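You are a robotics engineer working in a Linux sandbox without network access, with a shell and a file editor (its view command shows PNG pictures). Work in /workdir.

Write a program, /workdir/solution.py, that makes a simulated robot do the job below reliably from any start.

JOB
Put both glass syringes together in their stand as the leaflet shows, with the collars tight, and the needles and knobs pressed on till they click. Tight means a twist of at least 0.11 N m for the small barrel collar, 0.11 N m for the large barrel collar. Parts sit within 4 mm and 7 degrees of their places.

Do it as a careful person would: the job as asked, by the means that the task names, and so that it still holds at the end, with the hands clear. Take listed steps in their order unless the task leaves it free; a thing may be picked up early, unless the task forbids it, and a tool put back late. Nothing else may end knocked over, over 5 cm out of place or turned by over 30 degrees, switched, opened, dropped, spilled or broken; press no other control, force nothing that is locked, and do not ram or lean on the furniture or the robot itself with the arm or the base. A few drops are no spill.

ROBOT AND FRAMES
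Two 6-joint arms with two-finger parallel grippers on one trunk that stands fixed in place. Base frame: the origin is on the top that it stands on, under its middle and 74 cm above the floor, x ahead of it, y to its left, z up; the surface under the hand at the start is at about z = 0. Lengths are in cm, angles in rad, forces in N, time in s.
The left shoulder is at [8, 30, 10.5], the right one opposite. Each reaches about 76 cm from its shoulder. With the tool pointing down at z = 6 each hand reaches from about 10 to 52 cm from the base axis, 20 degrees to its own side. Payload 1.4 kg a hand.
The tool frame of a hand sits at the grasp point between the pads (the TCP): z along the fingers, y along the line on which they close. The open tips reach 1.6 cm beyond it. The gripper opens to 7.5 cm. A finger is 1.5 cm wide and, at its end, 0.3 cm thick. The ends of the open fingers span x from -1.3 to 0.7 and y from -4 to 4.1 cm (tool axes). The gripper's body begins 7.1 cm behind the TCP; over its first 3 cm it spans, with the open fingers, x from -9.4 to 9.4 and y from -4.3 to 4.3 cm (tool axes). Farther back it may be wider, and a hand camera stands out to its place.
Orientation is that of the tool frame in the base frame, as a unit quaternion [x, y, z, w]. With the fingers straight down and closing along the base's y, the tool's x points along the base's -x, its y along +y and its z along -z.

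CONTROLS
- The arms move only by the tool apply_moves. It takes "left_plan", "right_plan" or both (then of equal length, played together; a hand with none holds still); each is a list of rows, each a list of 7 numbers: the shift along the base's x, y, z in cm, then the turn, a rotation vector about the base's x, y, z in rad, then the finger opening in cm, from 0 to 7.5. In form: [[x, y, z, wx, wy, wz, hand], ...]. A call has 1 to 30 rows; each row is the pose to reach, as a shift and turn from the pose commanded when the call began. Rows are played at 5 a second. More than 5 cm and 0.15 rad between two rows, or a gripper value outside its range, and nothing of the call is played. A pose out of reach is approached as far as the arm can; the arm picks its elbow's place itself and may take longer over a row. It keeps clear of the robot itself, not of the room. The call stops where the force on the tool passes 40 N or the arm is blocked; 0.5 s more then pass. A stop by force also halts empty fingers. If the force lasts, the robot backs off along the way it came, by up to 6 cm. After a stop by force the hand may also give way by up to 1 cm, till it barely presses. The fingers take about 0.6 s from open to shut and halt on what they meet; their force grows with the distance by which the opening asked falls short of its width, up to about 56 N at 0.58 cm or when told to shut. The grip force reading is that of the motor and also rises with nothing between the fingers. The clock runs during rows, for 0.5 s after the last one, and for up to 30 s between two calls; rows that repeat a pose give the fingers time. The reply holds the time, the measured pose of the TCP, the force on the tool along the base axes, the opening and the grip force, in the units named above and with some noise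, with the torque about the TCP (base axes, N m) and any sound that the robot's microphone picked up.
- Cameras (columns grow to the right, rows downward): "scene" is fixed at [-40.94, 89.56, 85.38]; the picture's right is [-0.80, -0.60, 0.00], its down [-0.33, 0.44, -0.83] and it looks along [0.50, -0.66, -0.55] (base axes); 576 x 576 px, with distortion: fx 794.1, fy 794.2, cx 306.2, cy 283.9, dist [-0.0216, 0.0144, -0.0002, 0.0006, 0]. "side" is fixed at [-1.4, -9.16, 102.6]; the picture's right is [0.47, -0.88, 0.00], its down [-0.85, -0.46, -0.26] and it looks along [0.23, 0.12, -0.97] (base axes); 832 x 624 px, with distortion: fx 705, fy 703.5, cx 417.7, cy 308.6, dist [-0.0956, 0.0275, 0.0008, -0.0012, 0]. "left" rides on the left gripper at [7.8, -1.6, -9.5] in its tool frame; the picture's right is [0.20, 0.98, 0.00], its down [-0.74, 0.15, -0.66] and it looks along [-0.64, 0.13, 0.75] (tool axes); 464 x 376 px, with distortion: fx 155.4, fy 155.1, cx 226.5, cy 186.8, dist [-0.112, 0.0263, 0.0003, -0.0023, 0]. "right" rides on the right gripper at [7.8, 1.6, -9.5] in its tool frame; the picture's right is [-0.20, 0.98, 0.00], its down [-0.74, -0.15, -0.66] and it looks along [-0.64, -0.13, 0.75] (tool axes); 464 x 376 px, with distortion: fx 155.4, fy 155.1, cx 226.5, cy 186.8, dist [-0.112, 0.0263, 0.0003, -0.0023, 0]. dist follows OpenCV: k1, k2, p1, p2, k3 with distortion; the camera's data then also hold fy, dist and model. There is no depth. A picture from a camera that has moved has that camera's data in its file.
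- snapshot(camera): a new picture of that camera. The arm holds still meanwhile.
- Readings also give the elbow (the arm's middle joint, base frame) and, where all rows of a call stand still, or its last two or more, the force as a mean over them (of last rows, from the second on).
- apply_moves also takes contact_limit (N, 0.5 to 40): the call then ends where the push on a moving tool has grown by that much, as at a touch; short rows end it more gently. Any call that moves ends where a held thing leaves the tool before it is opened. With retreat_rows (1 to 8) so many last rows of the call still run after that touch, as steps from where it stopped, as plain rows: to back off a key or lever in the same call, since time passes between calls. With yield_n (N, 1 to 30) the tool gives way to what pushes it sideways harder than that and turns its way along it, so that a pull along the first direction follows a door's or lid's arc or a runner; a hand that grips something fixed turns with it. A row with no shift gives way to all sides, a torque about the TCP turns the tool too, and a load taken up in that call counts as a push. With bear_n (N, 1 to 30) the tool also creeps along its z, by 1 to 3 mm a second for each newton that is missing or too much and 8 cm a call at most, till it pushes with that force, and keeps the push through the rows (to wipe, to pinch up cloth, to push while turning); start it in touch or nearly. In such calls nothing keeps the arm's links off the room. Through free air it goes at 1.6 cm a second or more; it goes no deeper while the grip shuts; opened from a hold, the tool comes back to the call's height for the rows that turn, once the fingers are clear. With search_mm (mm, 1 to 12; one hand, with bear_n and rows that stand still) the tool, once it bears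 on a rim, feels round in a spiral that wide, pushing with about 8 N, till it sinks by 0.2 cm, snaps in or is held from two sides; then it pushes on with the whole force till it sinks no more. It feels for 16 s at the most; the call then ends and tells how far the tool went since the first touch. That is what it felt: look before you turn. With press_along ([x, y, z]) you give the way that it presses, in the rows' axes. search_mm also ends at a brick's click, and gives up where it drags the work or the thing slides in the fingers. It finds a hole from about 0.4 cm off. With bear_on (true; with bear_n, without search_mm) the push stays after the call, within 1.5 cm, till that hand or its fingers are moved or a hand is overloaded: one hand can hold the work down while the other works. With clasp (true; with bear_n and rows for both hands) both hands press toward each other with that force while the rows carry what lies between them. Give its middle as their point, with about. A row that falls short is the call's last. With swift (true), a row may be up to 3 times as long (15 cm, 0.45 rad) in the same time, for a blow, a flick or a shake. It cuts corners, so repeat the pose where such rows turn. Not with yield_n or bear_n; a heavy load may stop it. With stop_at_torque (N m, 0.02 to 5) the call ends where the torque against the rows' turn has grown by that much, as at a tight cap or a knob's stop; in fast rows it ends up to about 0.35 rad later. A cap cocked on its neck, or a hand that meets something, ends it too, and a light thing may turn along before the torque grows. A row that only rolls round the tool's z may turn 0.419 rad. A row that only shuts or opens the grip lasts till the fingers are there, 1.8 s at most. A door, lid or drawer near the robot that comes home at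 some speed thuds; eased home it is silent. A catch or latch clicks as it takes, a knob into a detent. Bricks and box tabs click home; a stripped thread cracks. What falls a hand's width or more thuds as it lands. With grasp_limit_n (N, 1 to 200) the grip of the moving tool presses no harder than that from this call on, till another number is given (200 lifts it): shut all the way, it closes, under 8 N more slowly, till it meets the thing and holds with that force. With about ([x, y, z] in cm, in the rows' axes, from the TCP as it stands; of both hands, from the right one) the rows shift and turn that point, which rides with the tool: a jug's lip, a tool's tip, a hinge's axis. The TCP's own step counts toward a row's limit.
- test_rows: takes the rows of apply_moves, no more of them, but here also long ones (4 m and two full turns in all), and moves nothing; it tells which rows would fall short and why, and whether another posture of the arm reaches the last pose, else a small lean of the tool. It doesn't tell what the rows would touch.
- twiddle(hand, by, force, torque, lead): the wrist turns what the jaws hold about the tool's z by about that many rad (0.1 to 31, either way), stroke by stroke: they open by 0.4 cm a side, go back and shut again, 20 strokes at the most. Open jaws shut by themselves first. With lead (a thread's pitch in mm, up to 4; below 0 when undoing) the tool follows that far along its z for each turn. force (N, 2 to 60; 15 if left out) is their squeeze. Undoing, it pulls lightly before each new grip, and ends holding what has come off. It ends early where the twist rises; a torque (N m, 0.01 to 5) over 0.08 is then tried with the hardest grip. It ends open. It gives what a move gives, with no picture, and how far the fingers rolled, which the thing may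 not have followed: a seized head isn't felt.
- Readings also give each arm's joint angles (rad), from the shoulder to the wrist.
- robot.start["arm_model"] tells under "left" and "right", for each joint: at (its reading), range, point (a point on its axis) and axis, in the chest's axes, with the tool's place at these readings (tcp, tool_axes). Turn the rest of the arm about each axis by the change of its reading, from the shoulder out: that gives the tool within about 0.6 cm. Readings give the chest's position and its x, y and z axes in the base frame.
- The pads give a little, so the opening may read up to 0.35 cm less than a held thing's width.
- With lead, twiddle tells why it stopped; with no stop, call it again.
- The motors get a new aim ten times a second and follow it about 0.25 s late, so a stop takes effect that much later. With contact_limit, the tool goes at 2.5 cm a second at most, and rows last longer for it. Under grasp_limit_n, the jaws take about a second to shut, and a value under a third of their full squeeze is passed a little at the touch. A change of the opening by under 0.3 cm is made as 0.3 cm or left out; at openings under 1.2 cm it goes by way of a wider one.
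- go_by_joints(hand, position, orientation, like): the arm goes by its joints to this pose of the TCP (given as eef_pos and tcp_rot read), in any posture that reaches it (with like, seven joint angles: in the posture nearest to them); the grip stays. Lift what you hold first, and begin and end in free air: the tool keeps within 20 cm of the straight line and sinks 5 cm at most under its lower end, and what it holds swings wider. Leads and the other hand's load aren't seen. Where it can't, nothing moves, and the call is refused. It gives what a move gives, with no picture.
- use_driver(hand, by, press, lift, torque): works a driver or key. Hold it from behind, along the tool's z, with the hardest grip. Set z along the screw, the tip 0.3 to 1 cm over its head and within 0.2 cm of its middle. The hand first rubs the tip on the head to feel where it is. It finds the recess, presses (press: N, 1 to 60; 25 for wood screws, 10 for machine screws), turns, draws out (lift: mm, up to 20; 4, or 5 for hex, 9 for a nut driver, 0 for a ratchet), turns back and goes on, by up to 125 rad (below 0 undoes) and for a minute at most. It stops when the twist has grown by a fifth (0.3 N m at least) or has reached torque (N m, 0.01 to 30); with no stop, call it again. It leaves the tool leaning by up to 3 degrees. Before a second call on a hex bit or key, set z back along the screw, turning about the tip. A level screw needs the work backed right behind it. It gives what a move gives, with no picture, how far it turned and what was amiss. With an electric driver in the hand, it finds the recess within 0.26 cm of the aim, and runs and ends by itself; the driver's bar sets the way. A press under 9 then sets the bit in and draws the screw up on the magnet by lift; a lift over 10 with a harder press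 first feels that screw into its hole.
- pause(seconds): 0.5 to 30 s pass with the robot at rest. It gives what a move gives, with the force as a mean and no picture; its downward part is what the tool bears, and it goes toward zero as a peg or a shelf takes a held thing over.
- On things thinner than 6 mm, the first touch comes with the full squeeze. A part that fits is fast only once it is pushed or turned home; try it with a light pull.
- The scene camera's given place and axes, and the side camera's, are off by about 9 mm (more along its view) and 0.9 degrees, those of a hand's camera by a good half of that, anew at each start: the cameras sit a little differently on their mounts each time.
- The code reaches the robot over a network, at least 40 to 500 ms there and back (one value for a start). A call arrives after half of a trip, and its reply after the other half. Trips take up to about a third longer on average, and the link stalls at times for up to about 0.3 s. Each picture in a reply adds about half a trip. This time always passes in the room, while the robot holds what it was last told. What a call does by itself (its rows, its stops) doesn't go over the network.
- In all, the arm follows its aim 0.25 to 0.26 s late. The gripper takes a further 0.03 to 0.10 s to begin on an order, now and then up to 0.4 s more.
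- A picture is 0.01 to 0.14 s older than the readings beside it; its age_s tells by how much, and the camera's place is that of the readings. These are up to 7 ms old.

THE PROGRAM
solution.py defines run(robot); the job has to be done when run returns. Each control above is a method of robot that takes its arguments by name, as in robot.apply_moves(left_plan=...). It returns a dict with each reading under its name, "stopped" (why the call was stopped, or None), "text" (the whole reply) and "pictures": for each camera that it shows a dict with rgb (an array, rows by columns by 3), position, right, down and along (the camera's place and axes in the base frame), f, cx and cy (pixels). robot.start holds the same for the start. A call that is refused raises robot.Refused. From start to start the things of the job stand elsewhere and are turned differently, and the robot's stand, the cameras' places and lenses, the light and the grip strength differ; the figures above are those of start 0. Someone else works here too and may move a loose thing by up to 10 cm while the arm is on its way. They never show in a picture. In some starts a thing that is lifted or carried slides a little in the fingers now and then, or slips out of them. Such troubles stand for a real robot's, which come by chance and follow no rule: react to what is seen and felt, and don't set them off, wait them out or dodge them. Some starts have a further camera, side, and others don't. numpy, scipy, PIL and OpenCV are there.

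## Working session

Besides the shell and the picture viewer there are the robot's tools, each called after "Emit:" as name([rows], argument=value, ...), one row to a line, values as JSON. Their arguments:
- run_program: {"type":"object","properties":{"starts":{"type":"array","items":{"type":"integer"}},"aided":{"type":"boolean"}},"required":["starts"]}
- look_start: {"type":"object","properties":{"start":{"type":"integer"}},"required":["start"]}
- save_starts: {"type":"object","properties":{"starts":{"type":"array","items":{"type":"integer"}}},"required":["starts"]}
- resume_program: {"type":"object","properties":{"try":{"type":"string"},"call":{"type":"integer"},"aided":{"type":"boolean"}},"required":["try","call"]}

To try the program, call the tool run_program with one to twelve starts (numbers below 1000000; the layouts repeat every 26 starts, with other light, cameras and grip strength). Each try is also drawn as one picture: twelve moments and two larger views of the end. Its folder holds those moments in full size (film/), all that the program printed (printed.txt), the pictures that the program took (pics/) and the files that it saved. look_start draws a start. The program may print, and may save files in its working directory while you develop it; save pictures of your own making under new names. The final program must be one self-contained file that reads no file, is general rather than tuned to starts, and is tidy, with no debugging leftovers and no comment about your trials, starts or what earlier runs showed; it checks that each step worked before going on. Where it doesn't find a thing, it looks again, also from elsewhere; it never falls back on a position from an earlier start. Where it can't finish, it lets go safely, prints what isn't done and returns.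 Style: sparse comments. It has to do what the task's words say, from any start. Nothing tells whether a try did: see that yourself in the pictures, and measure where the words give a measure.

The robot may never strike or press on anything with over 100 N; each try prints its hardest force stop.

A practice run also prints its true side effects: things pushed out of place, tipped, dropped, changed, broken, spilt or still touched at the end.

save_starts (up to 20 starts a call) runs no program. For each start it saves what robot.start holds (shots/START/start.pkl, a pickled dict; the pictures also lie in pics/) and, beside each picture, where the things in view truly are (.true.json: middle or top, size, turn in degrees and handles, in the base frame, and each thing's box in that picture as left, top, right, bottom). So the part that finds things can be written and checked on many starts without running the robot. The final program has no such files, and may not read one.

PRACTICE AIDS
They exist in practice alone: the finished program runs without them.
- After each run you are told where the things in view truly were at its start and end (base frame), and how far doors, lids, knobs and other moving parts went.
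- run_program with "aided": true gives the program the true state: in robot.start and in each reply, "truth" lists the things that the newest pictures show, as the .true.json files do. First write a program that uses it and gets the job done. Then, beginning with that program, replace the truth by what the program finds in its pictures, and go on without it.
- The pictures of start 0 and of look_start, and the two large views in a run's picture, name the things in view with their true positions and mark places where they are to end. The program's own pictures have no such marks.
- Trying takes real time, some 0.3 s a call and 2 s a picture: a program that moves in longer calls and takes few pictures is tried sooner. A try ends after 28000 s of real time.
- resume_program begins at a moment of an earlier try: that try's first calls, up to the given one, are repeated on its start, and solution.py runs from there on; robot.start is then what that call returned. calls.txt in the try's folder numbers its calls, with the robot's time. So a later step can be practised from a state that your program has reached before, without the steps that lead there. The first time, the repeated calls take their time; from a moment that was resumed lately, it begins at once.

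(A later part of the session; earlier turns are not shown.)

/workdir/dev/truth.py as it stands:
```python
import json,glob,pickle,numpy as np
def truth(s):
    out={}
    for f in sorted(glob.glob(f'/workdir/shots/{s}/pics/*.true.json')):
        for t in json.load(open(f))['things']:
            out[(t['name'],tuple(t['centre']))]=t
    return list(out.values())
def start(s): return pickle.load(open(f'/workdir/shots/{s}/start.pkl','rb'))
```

View /workdir/runs/003_start5/pics/000_scene.png

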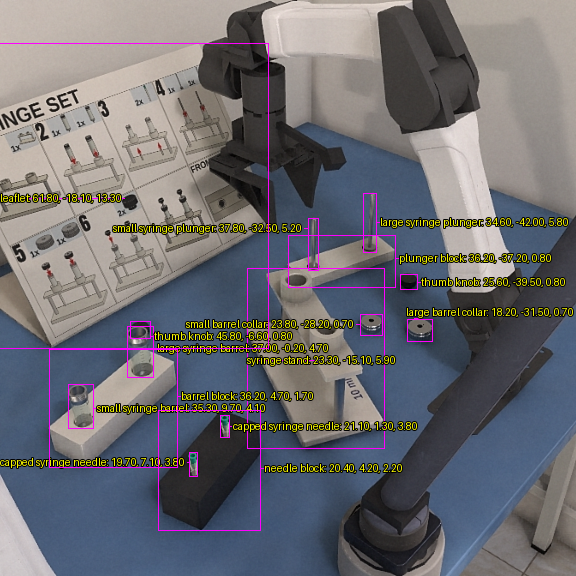

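View /workdir/v/a.png

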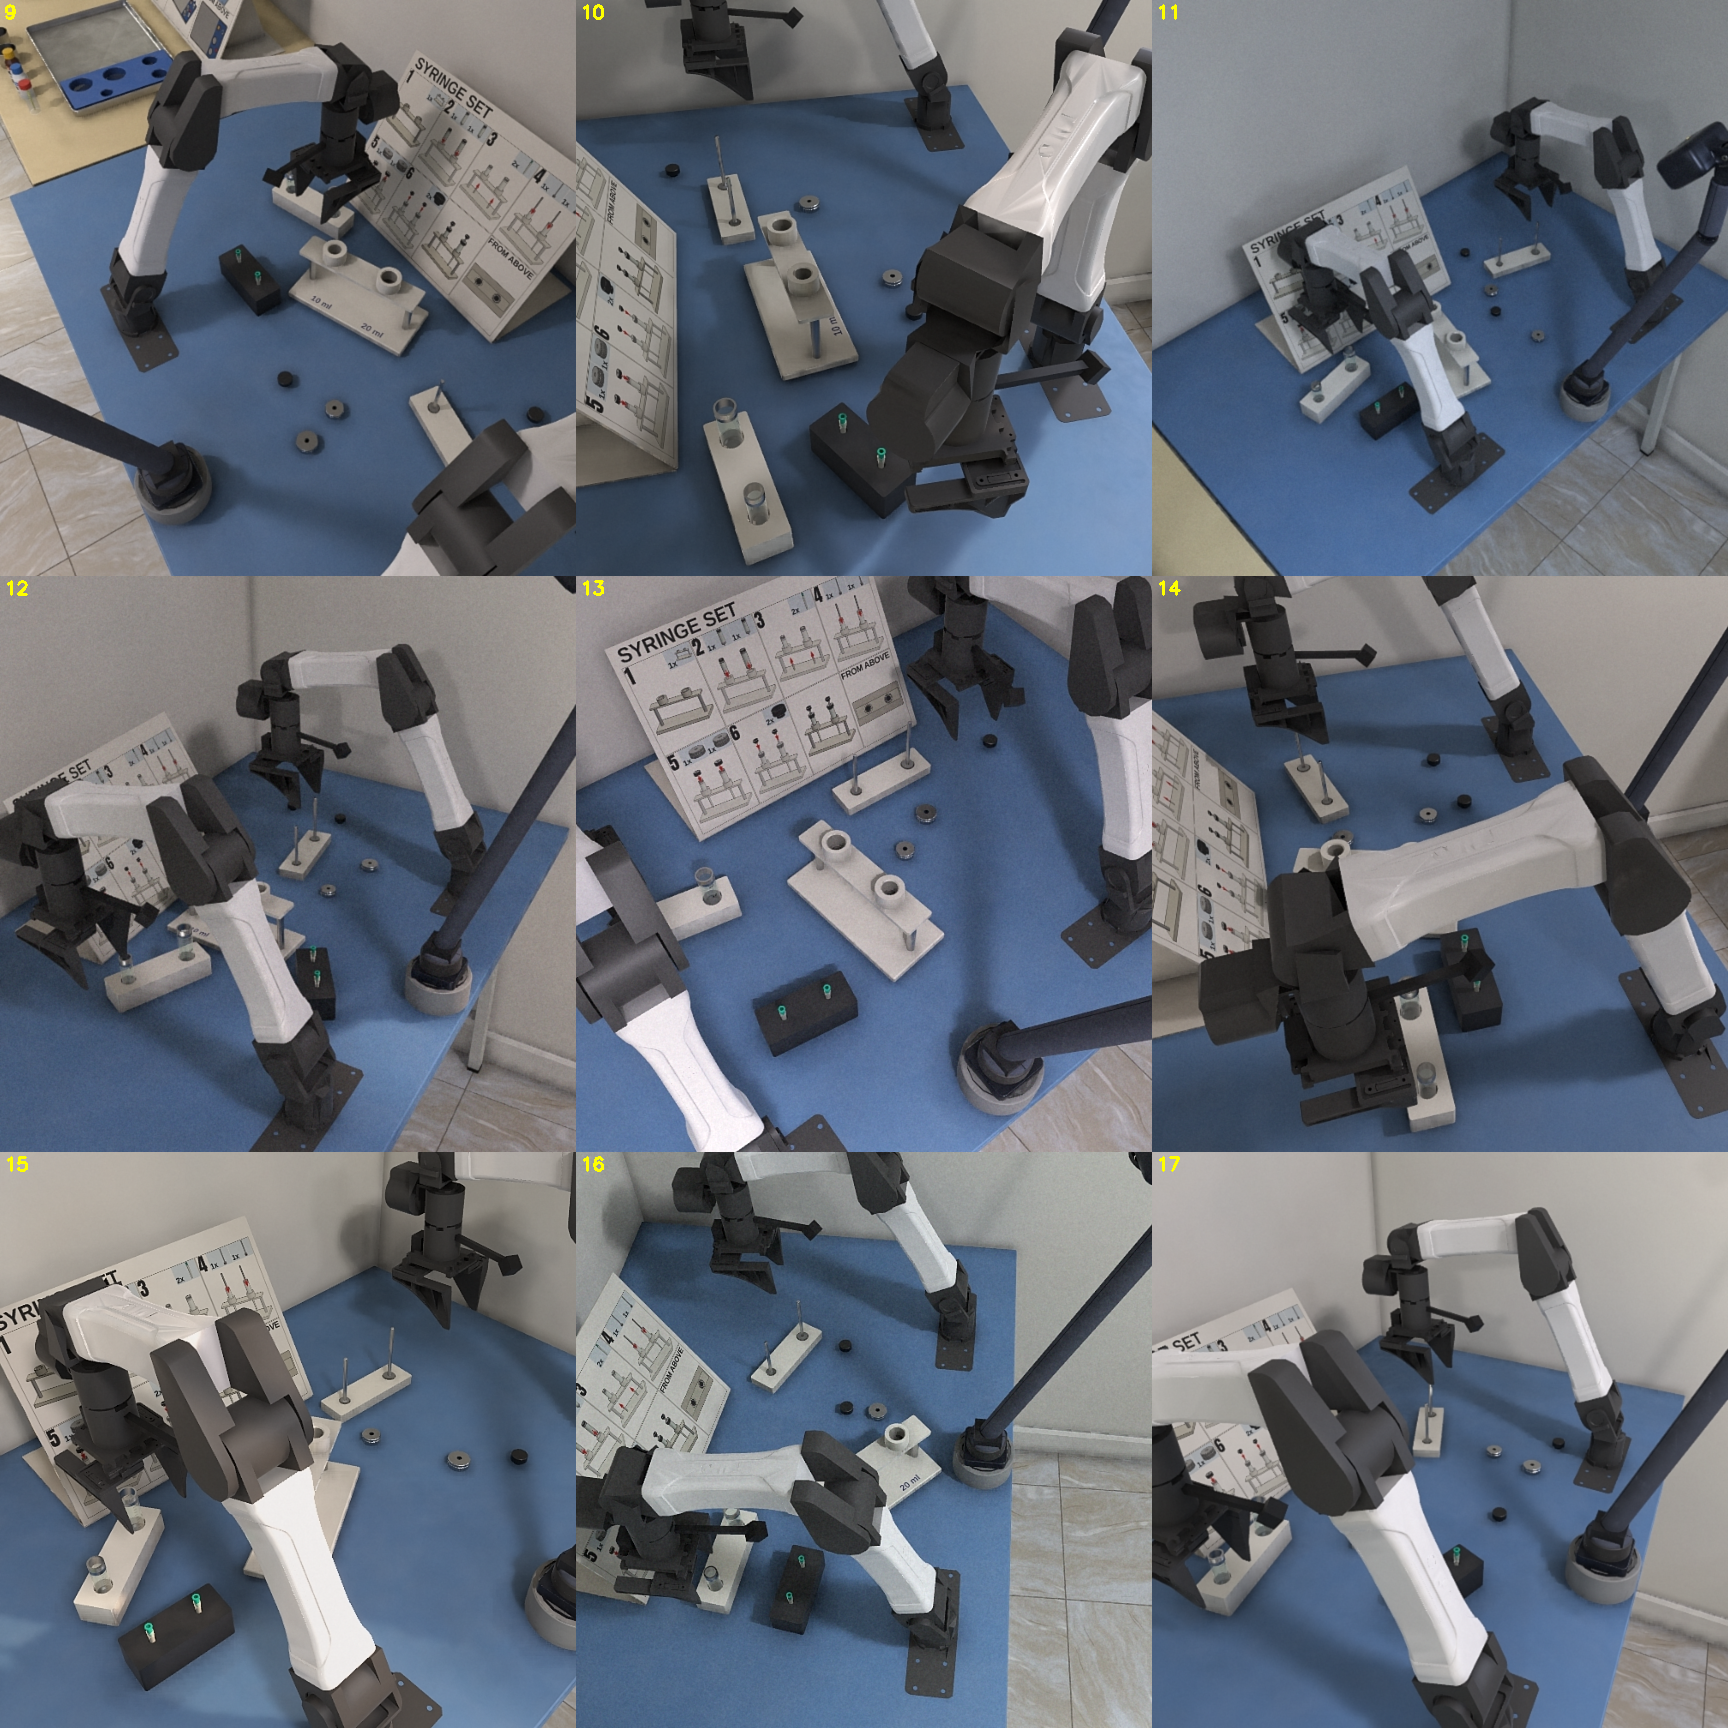

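View /workdir/v/b.png

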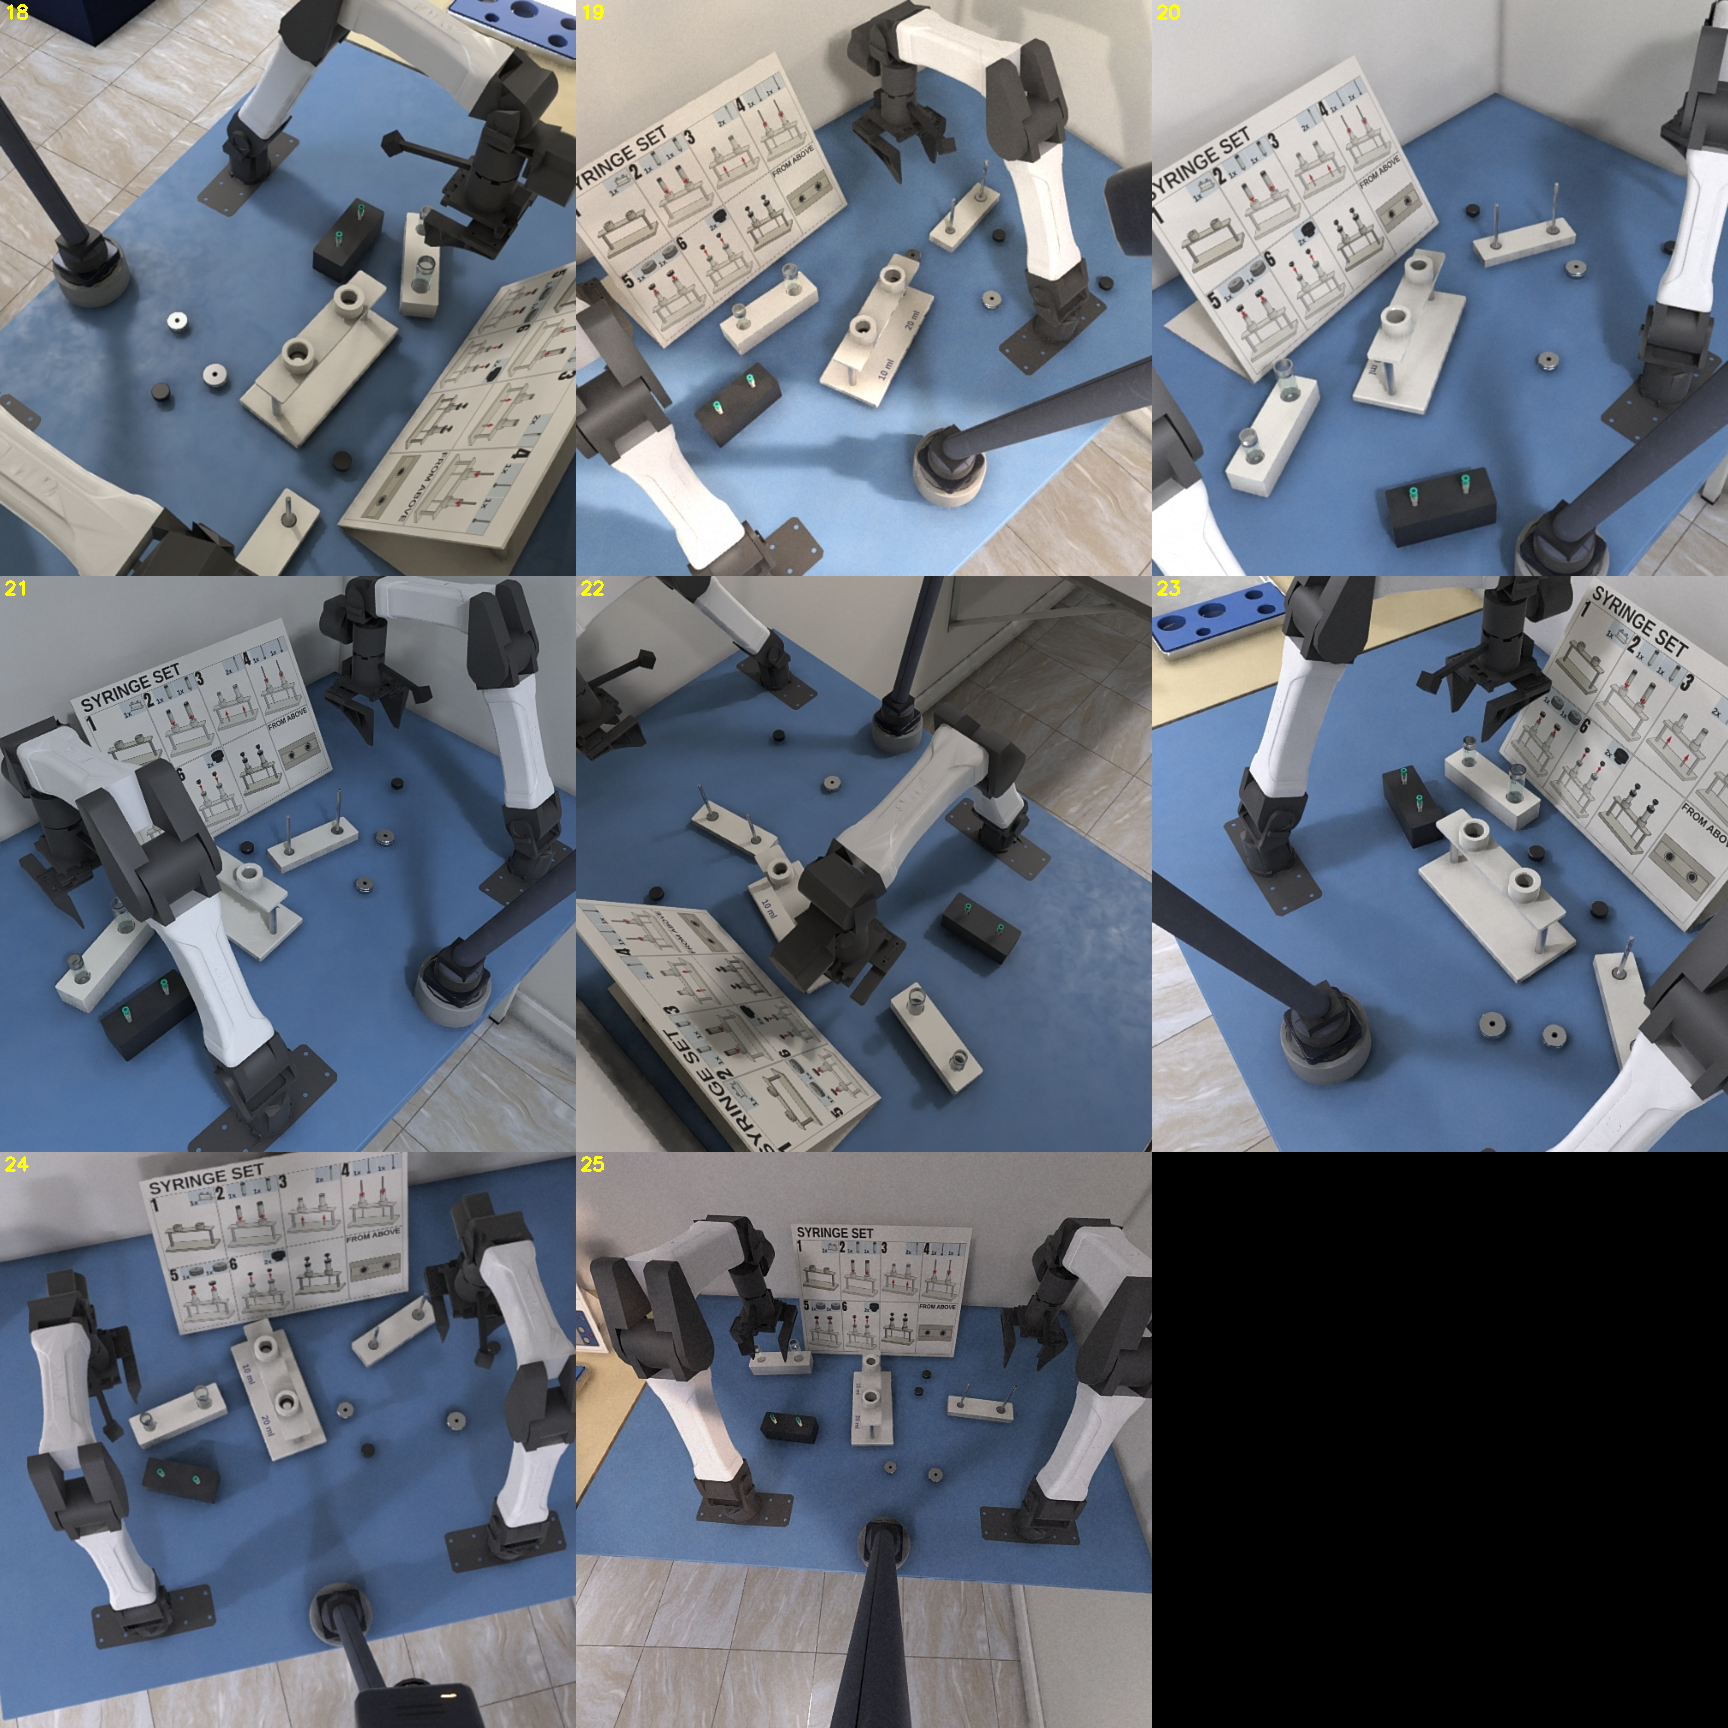

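```bash
cd /workdir; cat > solution.py <<'E'
import time, os, numpy as np
def run(robot):
    print(os.getcwd(), [m for m in dir(robot) if not m.startswith('_')])
    print({k:v for k,v in robot.start.items() if k not in('pictures','arm_model','text','truth')})
    print(robot.start.get('truth'))
    def show(tag,r,t0):
        print('==',tag,'%.2fs'%(time.time()-t0),list(r.get('pictures',{})),[k for k in r]);print(r['text'])
    t0=time.time(); r=robot.apply_moves(left_plan=[[0,0,2*i,0,0,0,7.5] for i in range(1,6)],right_plan=[[0,0,2*i,0,0,0,7.5] for i in range(1,6)]); show('up',r,t0)
    t0=time.time(); r=robot.pause(seconds=1); show('pause',r,t0)
    t0=time.time(); r=robot.snapshot(camera='left'); show('snap',r,t0)
    print({k:v for k,v in r['pictures']['left'].items() if k!='rgb'}); print(r.get('truth'))
    t0=time.time(); r=robot.test_rows(left_plan=[[-10,-20,0,0,-0.9,0,7.5]]); show('test',r,t0)
    t0=time.time(); r=robot.test_rows(left_plan=[[-10,-20,0,0,0,3,7.5]]); show('test',r,t0)
    t0=time.time(); r=robot.apply_moves(left_plan=[[0,0,0,0,0,0,7.5]]*30); show('still',r,t0)
    t0=time.time(); r=robot.twiddle(hand='left',by=2.0); show('tw',r,t0)
    t0=time.time(); r=robot.go_by_joints(hand='left',position=[25,25,25],orientation=[0,1,0,0]); show('gbj',r,t0)
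E
```

```text
(no output)
```

Emit:
run_program(starts=[4], aided=true)

```text
start 4: the program crashed; ended at 16 s after 8 calls; force stops 0; side effects: none; picture: runs/004_start4/film.png
truly, at the start (base frame, cm): syringe stand middle [28.5, -1.9, 5.9], turned 164.0 degrees; small syringe barrel middle [40.6, 21.0, 4.1], turned -82.0 degrees; small syringe plunger middle [37.0, -16.5, 5.2], turned -84.0 degrees; large syringe barrel middle [42.0, 11.0, 4.7], turned -82.0 degrees; large syringe plunger middle [38.1, -26.4, 5.8], turned -84.0 degrees; capped syringe needle middle [23.0, 24.3, 3.8], turned -80.0 degrees; small barrel collar middle [26.0, -14.6, 0.7], turned -74.0 degrees; thumb knob middle [22.1, -46.8, 0.8], turned -51.0 degrees; capped syringe needle middle [24.0, 18.4, 3.8], turned -80.0 degrees; large barrel collar middle [26.5, -27.2, 0.7], turned -63.0 degrees; thumb knob middle [30.0, -20.8, 0.8], turned 32.0 degrees; plunger block middle [37.6, -21.4, 0.8], turned -84.0 degrees; barrel block middle [41.3, 16.0, 1.7], turned -82.0 degrees; needle block middle [23.5, 21.3, 2.2], turned -80.0 degrees; leaflet middle [61.9, -3.4, 13.3], turned -90.0 degrees
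truly, at the end (base frame, cm): syringe stand middle [28.5, -1.9, 5.9], turned 164.0 degrees; small syringe barrel middle [40.6, 21.0, 4.1], turned -82.0 degrees; small syringe plunger middle [37.0, -16.5, 5.2], turned -84.0 degrees; large syringe barrel middle [42.0, 11.0, 4.7], turned -82.0 degrees; large syringe plunger middle [38.1, -26.4, 5.8], turned -84.0 degrees; capped syringe needle middle [23.0, 24.3, 3.8], turned -80.0 degrees; small barrel collar middle [26.0, -14.6, 0.7], turned -74.0 degrees; thumb knob middle [22.1, -46.8, 0.8], turned -51.0 degrees; capped syringe needle middle [24.0, 18.4, 3.8], turned -80.0 degrees; large barrel collar middle [26.5, -27.2, 0.7], turned -63.0 degrees; thumb knob middle [30.0, -20.8, 0.8], turned 32.0 degrees; plunger block middle [37.6, -21.4, 0.8], turned -84.0 degrees; barrel block middle [41.3, 16.0, 1.7], turned -82.0 degrees; needle block middle [23.5, 21.3, 2.2], turned -80.0 degrees; leaflet middle [61.9, -3.4, 13.3], turned -90.0 degrees
_tcp_rot: [0.0, 1.0, 0.003, -0.01]
right_ft_force: [-0.4, 0.3, 0.3]
right_mean force: [-0.3, -0.01, -0.09]
right_wrist_torque: [0.02, -0.01, -0.01]
right_opening: 7.5
right_grasp_force: 0.1
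right_joint angles: [0.007, 0.466, 0.0, 1.169, 1.525, 1.566, 0.007]
right_elbow: [19.91, -29.89, 34.11]
left joints allow a turn about the tool's z of: [2.094, -2.094]
chest position: [-0.0, -0.01, 10.49]
chest axes: [[1.0, 0.0, 0.0], [0.0, 1.0, 0.0], [0.0, 0.0, 1.0]]
== tw 2.74s [] ['stopped', 'text', 't', 'left_eef_pos', 'left_tcp_rot', 'left_ft_force', 'left_mean force', 'left_wrist_torque', 'left_opening', 'left_grasp_force', 'left_joint angles', 'left_elbow', 'right_eef_pos', 'right_tcp_rot', 'right_ft_force', 'right_mean force', 'right_wrist_torque', 'right_opening', 'right_grasp_force', 'right_joint angles', 'right_elbow', 'chest position', 'chest axes', 'fingers rolled', 'strokes', 'truth', 'pictures']
t: 16.2
left_eef_pos: [39.23, 29.67, 14.44]
left_tcp_rot: [-0.001, 1.0, -0.003, -0.019]
left_ft_force: [0.4, -0.2, -0.1]
left_mean force: [0.09, -0.12, -0.1]
left_wrist_torque: [-0.02, 0.0, 0.01]
left_opening: 0.0
left_grasp_force: 23.4
left_joint angles: [0.005, 0.457, 0.0, 1.19, 1.532, 1.564, 0.007]
left_elbow: [19.7, 29.9, 34.2]
right_eef_pos: [39.84, -29.66, 14.54]
right_tcp_rot: [0.0, 1.0, 0.002, -0.01]
right_ft_force: [-0.7, 0.1, -0.9]
right_mean force: [-0.43, -0.03, -0.06]
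right_wrist_torque: [-0.03, -0.01, -0.01]
right_opening: 7.5
right_grasp_force: 0.1
right_joint angles: [0.007, 0.466, 0.0, 1.169, 1.525, 1.566, 0.007]
right_elbow: [19.91, -29.89, 34.11]
chest position: [-0.0, -0.01, 10.49]
chest axes: [[1.0, 0.0, 0.0], [0.0, 1.0, 0.0], [0.0, 0.0, 1.0]]
fingers rolled: 0.0
strokes: 0
stopped: the jaws are shut, and hold nothing
Traceback (most recent call last):
  File "solution.py", line 16, in run
    t0=time.time(); r=robot.go_by_joints(hand='left',position=[25,25,25],orientation=[0,1,0,0]); show('gbj',r,t0)
                      ~~~~~~~~~~~~~~~~~~^^^^^^^^^^^^^^^^^^^^^^^^^^^^^^^^^^^^^^^^^^^^^^^^^^^^^^^
Refused: it found no way there; nothing moved
```

```bash
cd /workdir; ls -R runs/004_start4; cat runs/004_start4/calls.txt; cut -c1-900 runs/004_start4/printed.txt | head -190
```

```text
runs/004_start4:
calls.txt
film
film.png
pics
printed.txt
solution.py

runs/004_start4/film:
00_0s.png
01_0s.png
02_10s.png
03_10s.png
04_10s.png
05_10s.png
06_16s.png
07_16s.png
08_16s.png
09_16s.png
10_16s.png
11_16s.png

runs/004_start4/pics:
000_left.json
000_left.png
000_right.json
000_right.png
000_scene.json
000_scene.png
000_side.json
000_side.png
003_left.json
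003_left.png
1 1.0 s apply_moves
2 2.6 s pause
3 2.7 s snapshot
4 2.8 s test_rows
5 3.0 s test_rows
6 9.6 s apply_moves
7 16.2 s twiddle
/workdir/runs/004_start4 ['Refused', 'start']
{'stopped': None, 't': 0.0, 'left_eef_pos': [39.28, 29.67, 11.24], 'left_tcp_rot': [0.0, 1.0, -0.003, -0.021], 'left_ft_force': [0.1, -0.3, -0.7], 'left_wrist_torque': [-0.01, 0.01, -0.04], 'left_opening': 7.5, 'left_grasp_force': 0.0, 'left_joint angles': [0.007, 0.449, 0.0, 1.332, 1.403, 1.564, 0.007], 'left_elbow': [19.5, 29.92, 34.31], 'right_eef_pos': [39.82, -29.63, 11.94], 'right_tcp_rot': [0.0, 1.0, 0.002, -0.015], 'right_ft_force': [1.1, -0.7, -1.2], 'right_wrist_torque': [-0.01, -0.01, 0.01], 'right_opening': 7.5, 'right_grasp_force': 0.0, 'right_joint angles': [0.007, 0.463, 0.0, 1.281, 1.428, 1.566, 0.007], 'right_elbow': [19.79, -29.91, 34.11], 'chest position': [-0.0, -0.01, 10.49], 'chest axes': [[1.0, 0.0, 0.0], [0.0, 1.0, 0.0], [0.0, 0.0, 1.0]]}
[{'name': 'syringe stand', 'centre': [28.5, -1.9, 5.9], 'size': [22.0, 10.0, 11.8], 'yaw': 164.0, 'tilt': 0, 'foot_top_z': [0.0, 11.8]}, {'name': 'small syringe barrel', 'centre': [40.6, 21.0, 4.1], 'size': [2.0, 2.0, 7.4], 'yaw': -82.0, 'tilt': 180, 'foot_top_z': [0.4, 7.8]}, {'name': 'small syringe plunger', 'centre': [37.0, -16.5, 5.2], 'size': [1.5, 1.5, 9.2], 'yaw': -84.0, 'tilt': 0, 'foot_top_z': [0.6, 9.8]}, {'name': 'large syringe barrel', 'centre': [42.0, 11.0, 4.7], 'size': [2.4, 2.4, 8.6], 'yaw': -82.0, 'tilt': 180, 'foot_top_z': [0.4, 9.0]}, {'name': 'large syringe plunger', 'centre': [38.1, -26.4, 5.8], 'size': [1.9, 1.9, 10.4], 'yaw': -84.0, 'tilt': 0, 'foot_top_z': [0.6, 11.0]}, {'name': 'capped syringe needle', 'centre': [23.0, 24.3, 3.8], 'size': [0.8, 0.8, 6.3], 'yaw': -80.0, 'tilt': 180, 'foot_top_z': [0.6, 6.9]},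 {'name': 'small barrel collar', 'centre': [26.0, -14.6,
== up 0.49s [] ['stopped', 'text', 't', 'left_eef_pos', 'left_tcp_rot', 'left_ft_force', 'left_wrist_torque', 'left_opening', 'left_grasp_force', 'left_joint angles', 'left_elbow', 'left hand out of reach, approached as far as the arm can', 'right_eef_pos', 'right_tcp_rot', 'right_ft_force', 'right_wrist_torque', 'right_opening', 'right_grasp_force', 'right_joint angles', 'right_elbow', 'right hand out of reach, approached as far as the arm can', "left joints allow a turn about the tool's z of", "right joints allow a turn about the tool's z of", 'chest position', 'chest axes', 'truth', 'pictures']
t: 1.0
left_eef_pos: [39.16, 29.68, 14.45]
left_tcp_rot: [0.0, 1.0, -0.003, -0.019]
left_ft_force: [-6.5, 0.1, -2.8]
left_wrist_torque: [-0.03, -0.04, 0.0]
left_opening: 7.5
left_grasp_force: 0.1
left_joint angles: [0.005, 0.456, 0.0, 1.192, 1.532, 1.564, 0.007]
left_elbow: [19.61, 29.9, 34.19]
left hand out of reach, approached as far as the arm can: row 2 (row 2: joint 4 at its end (1 is at the shoulder); short by 0.7 cm and 0.0 rad)
right_eef_pos: [39.82, -29.65, 14.55]
right_tcp_rot: [0.0, 1.0, 0.003, -0.01]
right_ft_force: [-1.8, 0.3, -1.3]
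right_wrist_torque: [0.0, -0.02, -0.02]
right_opening: 7.5
right_grasp_force: 0.0
right_joint angles: [0.007, 0.466, 0.0, 1.169, 1.525, 1.566, 0.007]
right_elbow: [19.91, -29.89, 34.11]
right hand out of reach, approached as far as the arm can: row 2 (row 2: joint 4 at its end (1 is at the shoulder); short by 1.3 cm and 0.0 rad)
left joints allow a turn about the tool's z of: [2.094, -2.094]
right joints allow a turn about the tool's z of: [2.094, -2.094]
chest position: [-0.0, -0.01, 10.49]
chest axes: [[1.0, 0.0, 0.0], [0.0, 1.0, 0.0], [0.0, 0.0, 1.0]]
== pause 0.60s [] ['stopped', 'text', 't', 'left_eef_pos', 'left_tcp_rot', 'left_ft_force', 'left_mean force', 'left_wrist_torque', 'left_opening', 'left_grasp_force', 'left_joint angles', 'left_elbow', 'right_eef_pos', 'right_tcp_rot', 'right_ft_force', 'right_mean force', 'right_wrist_torque', 'right_opening', 'right_grasp_force', 'right_joint angles', 'right_elbow', 'chest position', 'chest axes', 'truth', 'pictures']
t: 2.6
left_eef_pos: [39.2, 29.68, 14.47]
left_tcp_rot: [0.0, 1.0, -0.003, -0.018]
left_ft_force: [-1.1, -0.8, -0.9]
left_mean force: [-1.8, 0.05, -0.78]
left_wrist_torque: [-0.01, -0.01, -0.01]
left_opening: 7.5
left_grasp_force: 0.1
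left_joint angles: [0.005, 0.456, 0.0, 1.192, 1.531, 1.564, 0.007]
left_elbow: [19.61, 29.9, 34.19]
right_eef_pos: [39.84, -29.65, 14.54]
right_tcp_rot: [0.0, 1.0, 0.003, -0.01]
right_ft_force: [-0.9, 0.3, -0.6]
right_mean force: [-0.25, 0.31, -0.03]
right_wrist_torque: [-0.02, -0.03, -0.01]
right_opening: 7.5
right_grasp_force: 0.0
right_joint angles: [0.007, 0.466, 0.0, 1.169, 1.525, 1.566, 0.007]
right_elbow: [19.91, -29.89, 34.11]
chest position: [-0.0, -0.01, 10.49]
chest axes: [[1.0, 0.0, 0.0], [0.0, 1.0, 0.0], [0.0, 0.0, 1.0]]
== snap 0.34s ['left'] ['stopped', 'text', 'taken', 'truth', 'pictures']
taken
{'position': array([31.78, 28.07, 24.2 ]), 'right': array([-0.2038,  0.979 ,  0.0012]), 'down': array([0.7625, 0.158 , 0.6273]), 'along': array([ 0.614 ,  0.1287, -0.7788]), 'f': 155.4, 'cx': 226.5, 'cy': 186.8, 'fy': 155.1, 'dist': array([-0.112 ,  0.0263,  0.0003, -0.0023,  0.    ]), 'model': 'radial', 'age_s': 0.019}
[{'name': 'syringe stand', 'centre': [28.5, -1.9, 5.9], 'size': [22.0, 10.0, 11.8], 'yaw': 164.0, 'tilt': 0, 'foot_top_z': [0.0, 11.8]}, {'name': 'small syringe barrel', 'centre': [40.6, 21.0, 4.1], 'size': [2.0, 2.0, 7.4], 'yaw': -82.0, 'tilt': 180, 'foot_top_z': [0.4, 7.8]}, {'name': 'small syringe plunger', 'centre': [37.0, -16.5, 5.2], 'size': [1.5, 1.5, 9.2], 'yaw': -84.0, 'tilt': 0, 'foot_top_z': [0.6, 9.8]}, {'name': 'large syringe barrel', 'centre': [42.0, 11.0, 4.7], 'size': [2.4, 2.4, 8.6], 'yaw': -82.0, 'tilt': 180, 'foot_top_z': [0.4, 9.0]}, {'name': 'large syringe plunger', 'centre': [38.1, -26.4, 5.8], 'size': [1.9, 1.9, 10.4], 'yaw': -84.0, 'tilt': 0, 'foot_top_z': [0.6, 11.0]}, {'name': 'capped syringe needle', 'centre': [23.0, 24.3, 3.8], 'size': [0.8, 0.8, 6.3], 'yaw': -80.0, 'tilt': 180, 'foot_top_z': [0.6, 6.9]}, {'name': 'small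 barrel collar', 'centre': [26.0, -14.6,
== test 0.10s [] ['stopped', 'text', 'every row is in reach', 'truth', 'pictures']
every row is in reach
== test 0.12s [] ['stopped', 'text', 'left hand would fall short', 'truth', 'pictures']
left hand would fall short: row 1 (row 1: joint 6 at its end (1 is at the shoulder); short by 9.2 cm and 1.204 rad; no clear posture reaches the last pose from here)
== still 2.44s [] ['stopped', 'text', 't', 'left_eef_pos', 'left_tcp_rot', 'left_ft_force', 'left_mean force', 'left_wrist_torque', 'left_opening', 'left_grasp_force', 'left_joint angles', 'left_elbow', 'right_eef_pos', 'right_tcp_rot', 'right_ft_force', 'right_mean force', 'right_wrist_torque', 'right_opening', 'right_grasp_force', 'right_joint angles', 'right_elbow', "left joints allow a turn about the tool's z of", 'chest position', 'chest axes', 'truth', 'pictures']
t: 9.6
left_eef_pos: [39.21, 29.68, 14.47]
left_tcp_rot: [0.0, 1.0, -0.003, -0.018]
left_ft_force: [-1.6, 0.2, -0.5]
left_mean force: [-1.47, -0.11, -0.76]
left_wrist_torque: [0.01, -0.01, 0.05]
left_opening: 7.5
left_grasp_force: 0.1
left_joint angles: [0.005, 0.456, 0.0, 1.19, 1.531, 1.564, 0.007]
left_elbow: [19.61, 29.9, 34.19]
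right_eef_pos: [39.84, -29.66, 14.54]
right_tcp_rot: [0.0, 1.0, 0.003, -0.01]
right_ft_force: [-0.4, 0.3, 0.3]
right_mean force: [-0.3, -0.01, -0.09]
right_wrist_torque: [0.02, -0.01, -0.01]
right_opening: 7.5
right_grasp_force: 0.1
right_joint angles: [0.007, 0.466, 0.0, 1.169, 1.525, 1.566, 0.007]
right_elbow: [19.91, -29.89, 34.11]
left joints allow a turn about the tool's z of: [2.094, -2.094]
chest position: [-0.0, -0.01, 10.49]
chest axes: [[1.0, 0.0, 0.0], [0.0, 1.0, 0.0], [0.0, 0.0, 1.0]]
== tw 2.74s [] ['stopped', 'text', 't', 'left_eef_pos', 'left_tcp_rot', 'left_ft_force', 'left_mean force', 'left_wrist_torque', 'left_opening', 'left_grasp_force', 'left_joint angles', 'left_elbow', 'right_eef_pos', 'right_tcp_rot', 'right_ft_force', 'right_mean force', 'right_wrist_torque', 'right_opening', 'right_grasp_force', 'right_joint angles', 'right_elbow', 'chest position', 'chest axes', 'fingers rolled', 'strokes', 'truth', 'pictures']
t: 16.2
left_eef_pos: [39.23, 29.67, 14.44]
left_tcp_rot: [-0.001, 1.0, -0.003, -0.019]
left_ft_force: [0.4, -0.2, -0.1]
left_mean force: [0.09, -0.12, -0.1]
left_wrist_torque: [-0.02, 0.0, 0.01]
left_opening: 0.0
left_grasp_force: 23.4
left_joint angles: [0.005, 0.457, 0.0, 1.19, 1.532, 1.564, 0.007]
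left_elbow: [19.7, 29.9, 34.2]
right_eef_pos: [39.84, -29.66, 14.54]
right_tcp_rot: [0.0, 1.0, 0.002, -0.01]
right_ft_force: [-0.7, 0.1, -0.9]
right_mean force: [-0.43, -0.03, -0.06]
right_wrist_torque: [-0.03, -0.01, -0.01]
right_opening: 7.5
right_grasp_force: 0.1
right_joint angles: [0.007, 0.466, 0.0, 1.169, 1.525, 1.566, 0.007]
right_elbow: [19.91, -29.89, 34.11]
chest position: [-0.0, -0.01, 10.49]
chest axes: [[1.0, 0.0, 0.0], [0.0, 1.0, 0.0], [0.0, 0.0, 1.0]]
fingers rolled: 0.0
strokes: 0
stopped: the jaws are shut, and hold nothing
Traceback (most recent call last):
  File "solution.py", line 16, in run
    t0=time.time(); r=robot.go_by_joints(hand='left',position=[25,25,25],orientation=[0,1,0,0]); show('gbj',r,t0)
                      ~~~~~~~~~~~~~~~~~~^^^^^^^^^^^^^^^^^^^^^^^^^^^^^^^^^^^^^^^^^^^^^^^^^^^^^^^
Refused: it found no way there; nothing moved
```

```bash
cd /workdir; cat > dev/kin.py <<'E'
import numpy as np, math
from scipy.spatial.transform import Rotation as Rot
Z=np.array([0,0,1.0])
def rv(v): return Rot.from_rotvec(v).as_matrix()
def logR(R): return Rot.from_matrix(R).as_rotvec()
def unit(v): return v/np.linalg.norm(v)
def fk_model(m,q,chest=np.array([0,0,10.5])):
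    R=np.eye(3);t=np.zeros(3)
    for i in range(7):
        a=np.array(m['axis'][i])
        if not a.any(): continue
        Ri=rv(unit(a)*(q[i]-m['at'][i]));p=np.array(m['point'][i])
        t=t+R@(p-Ri@p);R=R@Ri
    return R@np.array(m['tcp'])+t+chest, R@np.array(m['tool_axes']).T
E
python3 -c "
import sys;sys.path.insert(0,'dev')
from truth import *
from kin import *
np.set_printoptions(precision=4,suppress=True)
for h in ('left','right'):
  out=[]
  for s in range(26):
    m=start(s)['arm_model'][h]
    P=np.array(m['point']);A=np.array(m['axis']);T=np.array(m['tool_axes']).T;at=m['at']
    n=A[1];rad=np.cross(n,Z)
    u=P[3]-P[1];f=P[4]-P[3]
    au=math.atan2(u@rad,u[2]);af=math.atan2(f@rad,f[2])
    W=P[6]+A[6]*((P[5]-P[6])@A[6])
    d=W-P[4];ad=math.atan2(d@rad,d[2])
    az=math.atan2(T[:,2]@rad,T[2,2])%(2*np.pi)
    out.append([np.linalg.norm(u),np.linalg.norm(f),np.linalg.norm(d),au-at[1],af-au-at[3],az-af-at[4],math.atan2(rad[1],rad[0])/at[0],*(T.T@(np.array(m['tcp'])-W)),(P[1]-P[0])@rad,T[:,2]@n/(at[5]-np.pi/2),T[:,1]@rad/at[6] if 0 else 0])
  print(h,np.median(out,0),np.std(out,0))
for s in range(26):
  d=start(s)
  for h in ('left','right'):
    p=d['pictures'][h];m=d['arm_model'][h];T=np.array(m['tool_axes']).T
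    if s<5:print(s,h,T.T@(p['position']-np.array(d[h+'_eef_pos'])),T.T@p['right'],T.T@p['down'],T.T@p['along'],p['cx'],p['cy'],p['dist'])
print(start(10)['arm_model']['left'])
print(start(2)['arm_model']['right'])
"
```

```text
left [26.4025 25.2249  7.3972 -0.0001 -0.2401  0.2401 -0.9993  4.4012  0.001
 16.6303  2.0001  1.0033  0.    ] [0.0029 0.0046 0.0049 0.0001 0.0002 0.0002 0.01   0.0038 0.0029 0.0042
 0.0006 0.0122 0.    ]
right [26.4036 25.2233  7.3985 -0.     -0.2402  0.2402  1.0027  4.4006 -0.001
 16.6313  2.0001 -0.9985  0.    ] [0.003  0.0044 0.0038 0.0001 0.0002 0.0002 0.0053 0.0046 0.004  0.0044
 0.0008 0.0116 0.    ]
0 left [ 7.8026 -1.6325 -9.3988] [ 0.2023  0.9793 -0.0015] [-0.7389  0.1516 -0.6566] [-0.6429  0.1339  0.7543] 226.5 186.8 [-0.112   0.0263  0.0003 -0.0023  0.    ]
0 right [ 7.6836  1.6144 -9.5706] [-0.2033  0.9791 -0.0009] [-0.7389 -0.1541 -0.6561] [-0.6425 -0.1327  0.7546] 226.5 186.8 [-0.112   0.0263  0.0003 -0.0023  0.    ]
1 left [ 7.7943 -1.6153 -9.4339] [ 0.2031  0.9792 -0.0004] [-0.7387  0.1529 -0.6565] [-0.6426  0.1336  0.7543] 226.5 186.8 [-0.112   0.0263  0.0003 -0.0023  0.    ]
1 right [ 7.7259  1.6075 -9.5584] [-0.2028  0.9792 -0.0005] [-0.7387 -0.1533 -0.6566] [-0.6431 -0.1328  0.7543] 226.5 186.8 [-0.112   0.0263  0.0003 -0.0023  0.    ]
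2 left [ 7.7988 -1.5912 -9.4201] [0.2042 0.9789 0.0004] [-0.7372  0.154  -0.6579] [-0.644   0.1341  0.7531] 226.5 186.8 [-0.112   0.0263  0.0003 -0.0023  0.    ]
2 right [ 7.7436  1.5009 -9.6068] [-0.2017  0.9795 -0.0008] [-0.7379 -0.1525 -0.6577] [-0.6441 -0.1321  0.7534] 226.5 186.8 [-0.112   0.0263  0.0003 -0.0023  0.    ]
3 left [ 7.8268 -1.6254 -9.4117] [ 0.2024  0.9793 -0.0006] [-0.7389  0.1523 -0.6564] [-0.6427  0.1333  0.7545] 226.5 186.8 [-0.112   0.0263  0.0003 -0.0023  0.    ]
3 right [ 7.6795  1.6305 -9.5793] [-0.2031  0.9793 -0.001 ] [-0.7386 -0.1538 -0.6565] [-0.6429 -0.1325  0.7543] 226.5 186.8 [-0.112   0.0263  0.0003 -0.0023  0.    ]
4 left [ 7.8008 -1.6344 -9.4021] [0.2028 0.9793 0.0004] [-0.7388  0.1532 -0.6562] [-0.6426  0.1329  0.7546] 226.5 186.8 [-0.112   0.0263  0.0003 -0.0023  0.    ]
4 right [ 7.6983  1.6602 -9.5068] [-0.2025  0.9793  0.0004] [-0.7391 -0.1526 -0.6561] [-0.6426 -0.133   0.7545] 226.5 186.8 [-0.112   0.0263  0.0003 -0.0023  0.    ]
{'at': [-0.73094, 0.09285, 0.0, 1.78896, 1.25315, 1.57848, -0.72588], 'range': [[-2.58309, 3.01942], [-1.53589, 2.05949], [0.0, 0.0], [0.03491, 3.05433], [-1.53589, 1.53589], [0.03491, 3.10669], [-2.05949, 2.05949]], 'point': [[6.0, 30.0, -4.09], [7.49, 31.33, 0.0], [7.49, 31.33, 0.0], [9.31, 32.97, 26.29], [28.05, 49.76, 24.5], [31.02, 52.44, 17.13], [28.08, 49.84, 13.57]], 'axis': [[0.0, 0.0, -1.0], [-0.6676, 0.7445, 0.0], [0.0, 0.0, 0.0], [-0.6676, 0.7445, 0.0], [-0.6676, 0.7445, 0.0], [0.7445, 0.6676, 0.0067], [0.0001, -0.0101, 0.9999]], 'slides': [False, False, False, False, False, False, False], 'tcp': [23.68, 49.95, 0.48], 'tool_axes': [[-1.0, -0.0051, 0.0001], [-0.0051, 0.9999, 0.0101], [-0.0001, 0.0101, -0.9999]]}
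{'at': [-1.08577, 0.37106, 0.0, 1.41895, 1.3371, 1.57848, -1.08315], 'range': [[-2.58309, 3.01942], [-1.53589, 2.05949], [0.0, 0.0], [0.03491, 3.05433], [-1.53589, 1.53589], [0.03491, 3.10669], [-2.05949, 2.05949]], 'point': [[6.0, -30.0, -4.09], [6.93, -31.77, 0.0], [6.93, -31.77, 0.0], [11.4, -40.24, 24.61], [23.15, -62.55, 25.14], [25.04, -66.14, 17.8], [23.2, -62.7, 14.21]], 'axis': [[0.0, 0.0, 1.0], [0.8847, 0.4662, 0.0], [0.0, 0.0, 0.0], [0.8847, 0.4662, 0.0], [0.8847, 0.4662, 0.0], [-0.4662, 0.8846, -0.0146], [0.0, -0.0165, -0.9999]], 'slides': [False, False, False, False, False, False, False], 'tcp': [18.8, -62.91, 1.11], 'tool_axes': [[-1.0, 0.0027, -0.0001], [0.0027, 0.9999, -0.0165], [0.0, -0.0165, -0.9999]]}
```

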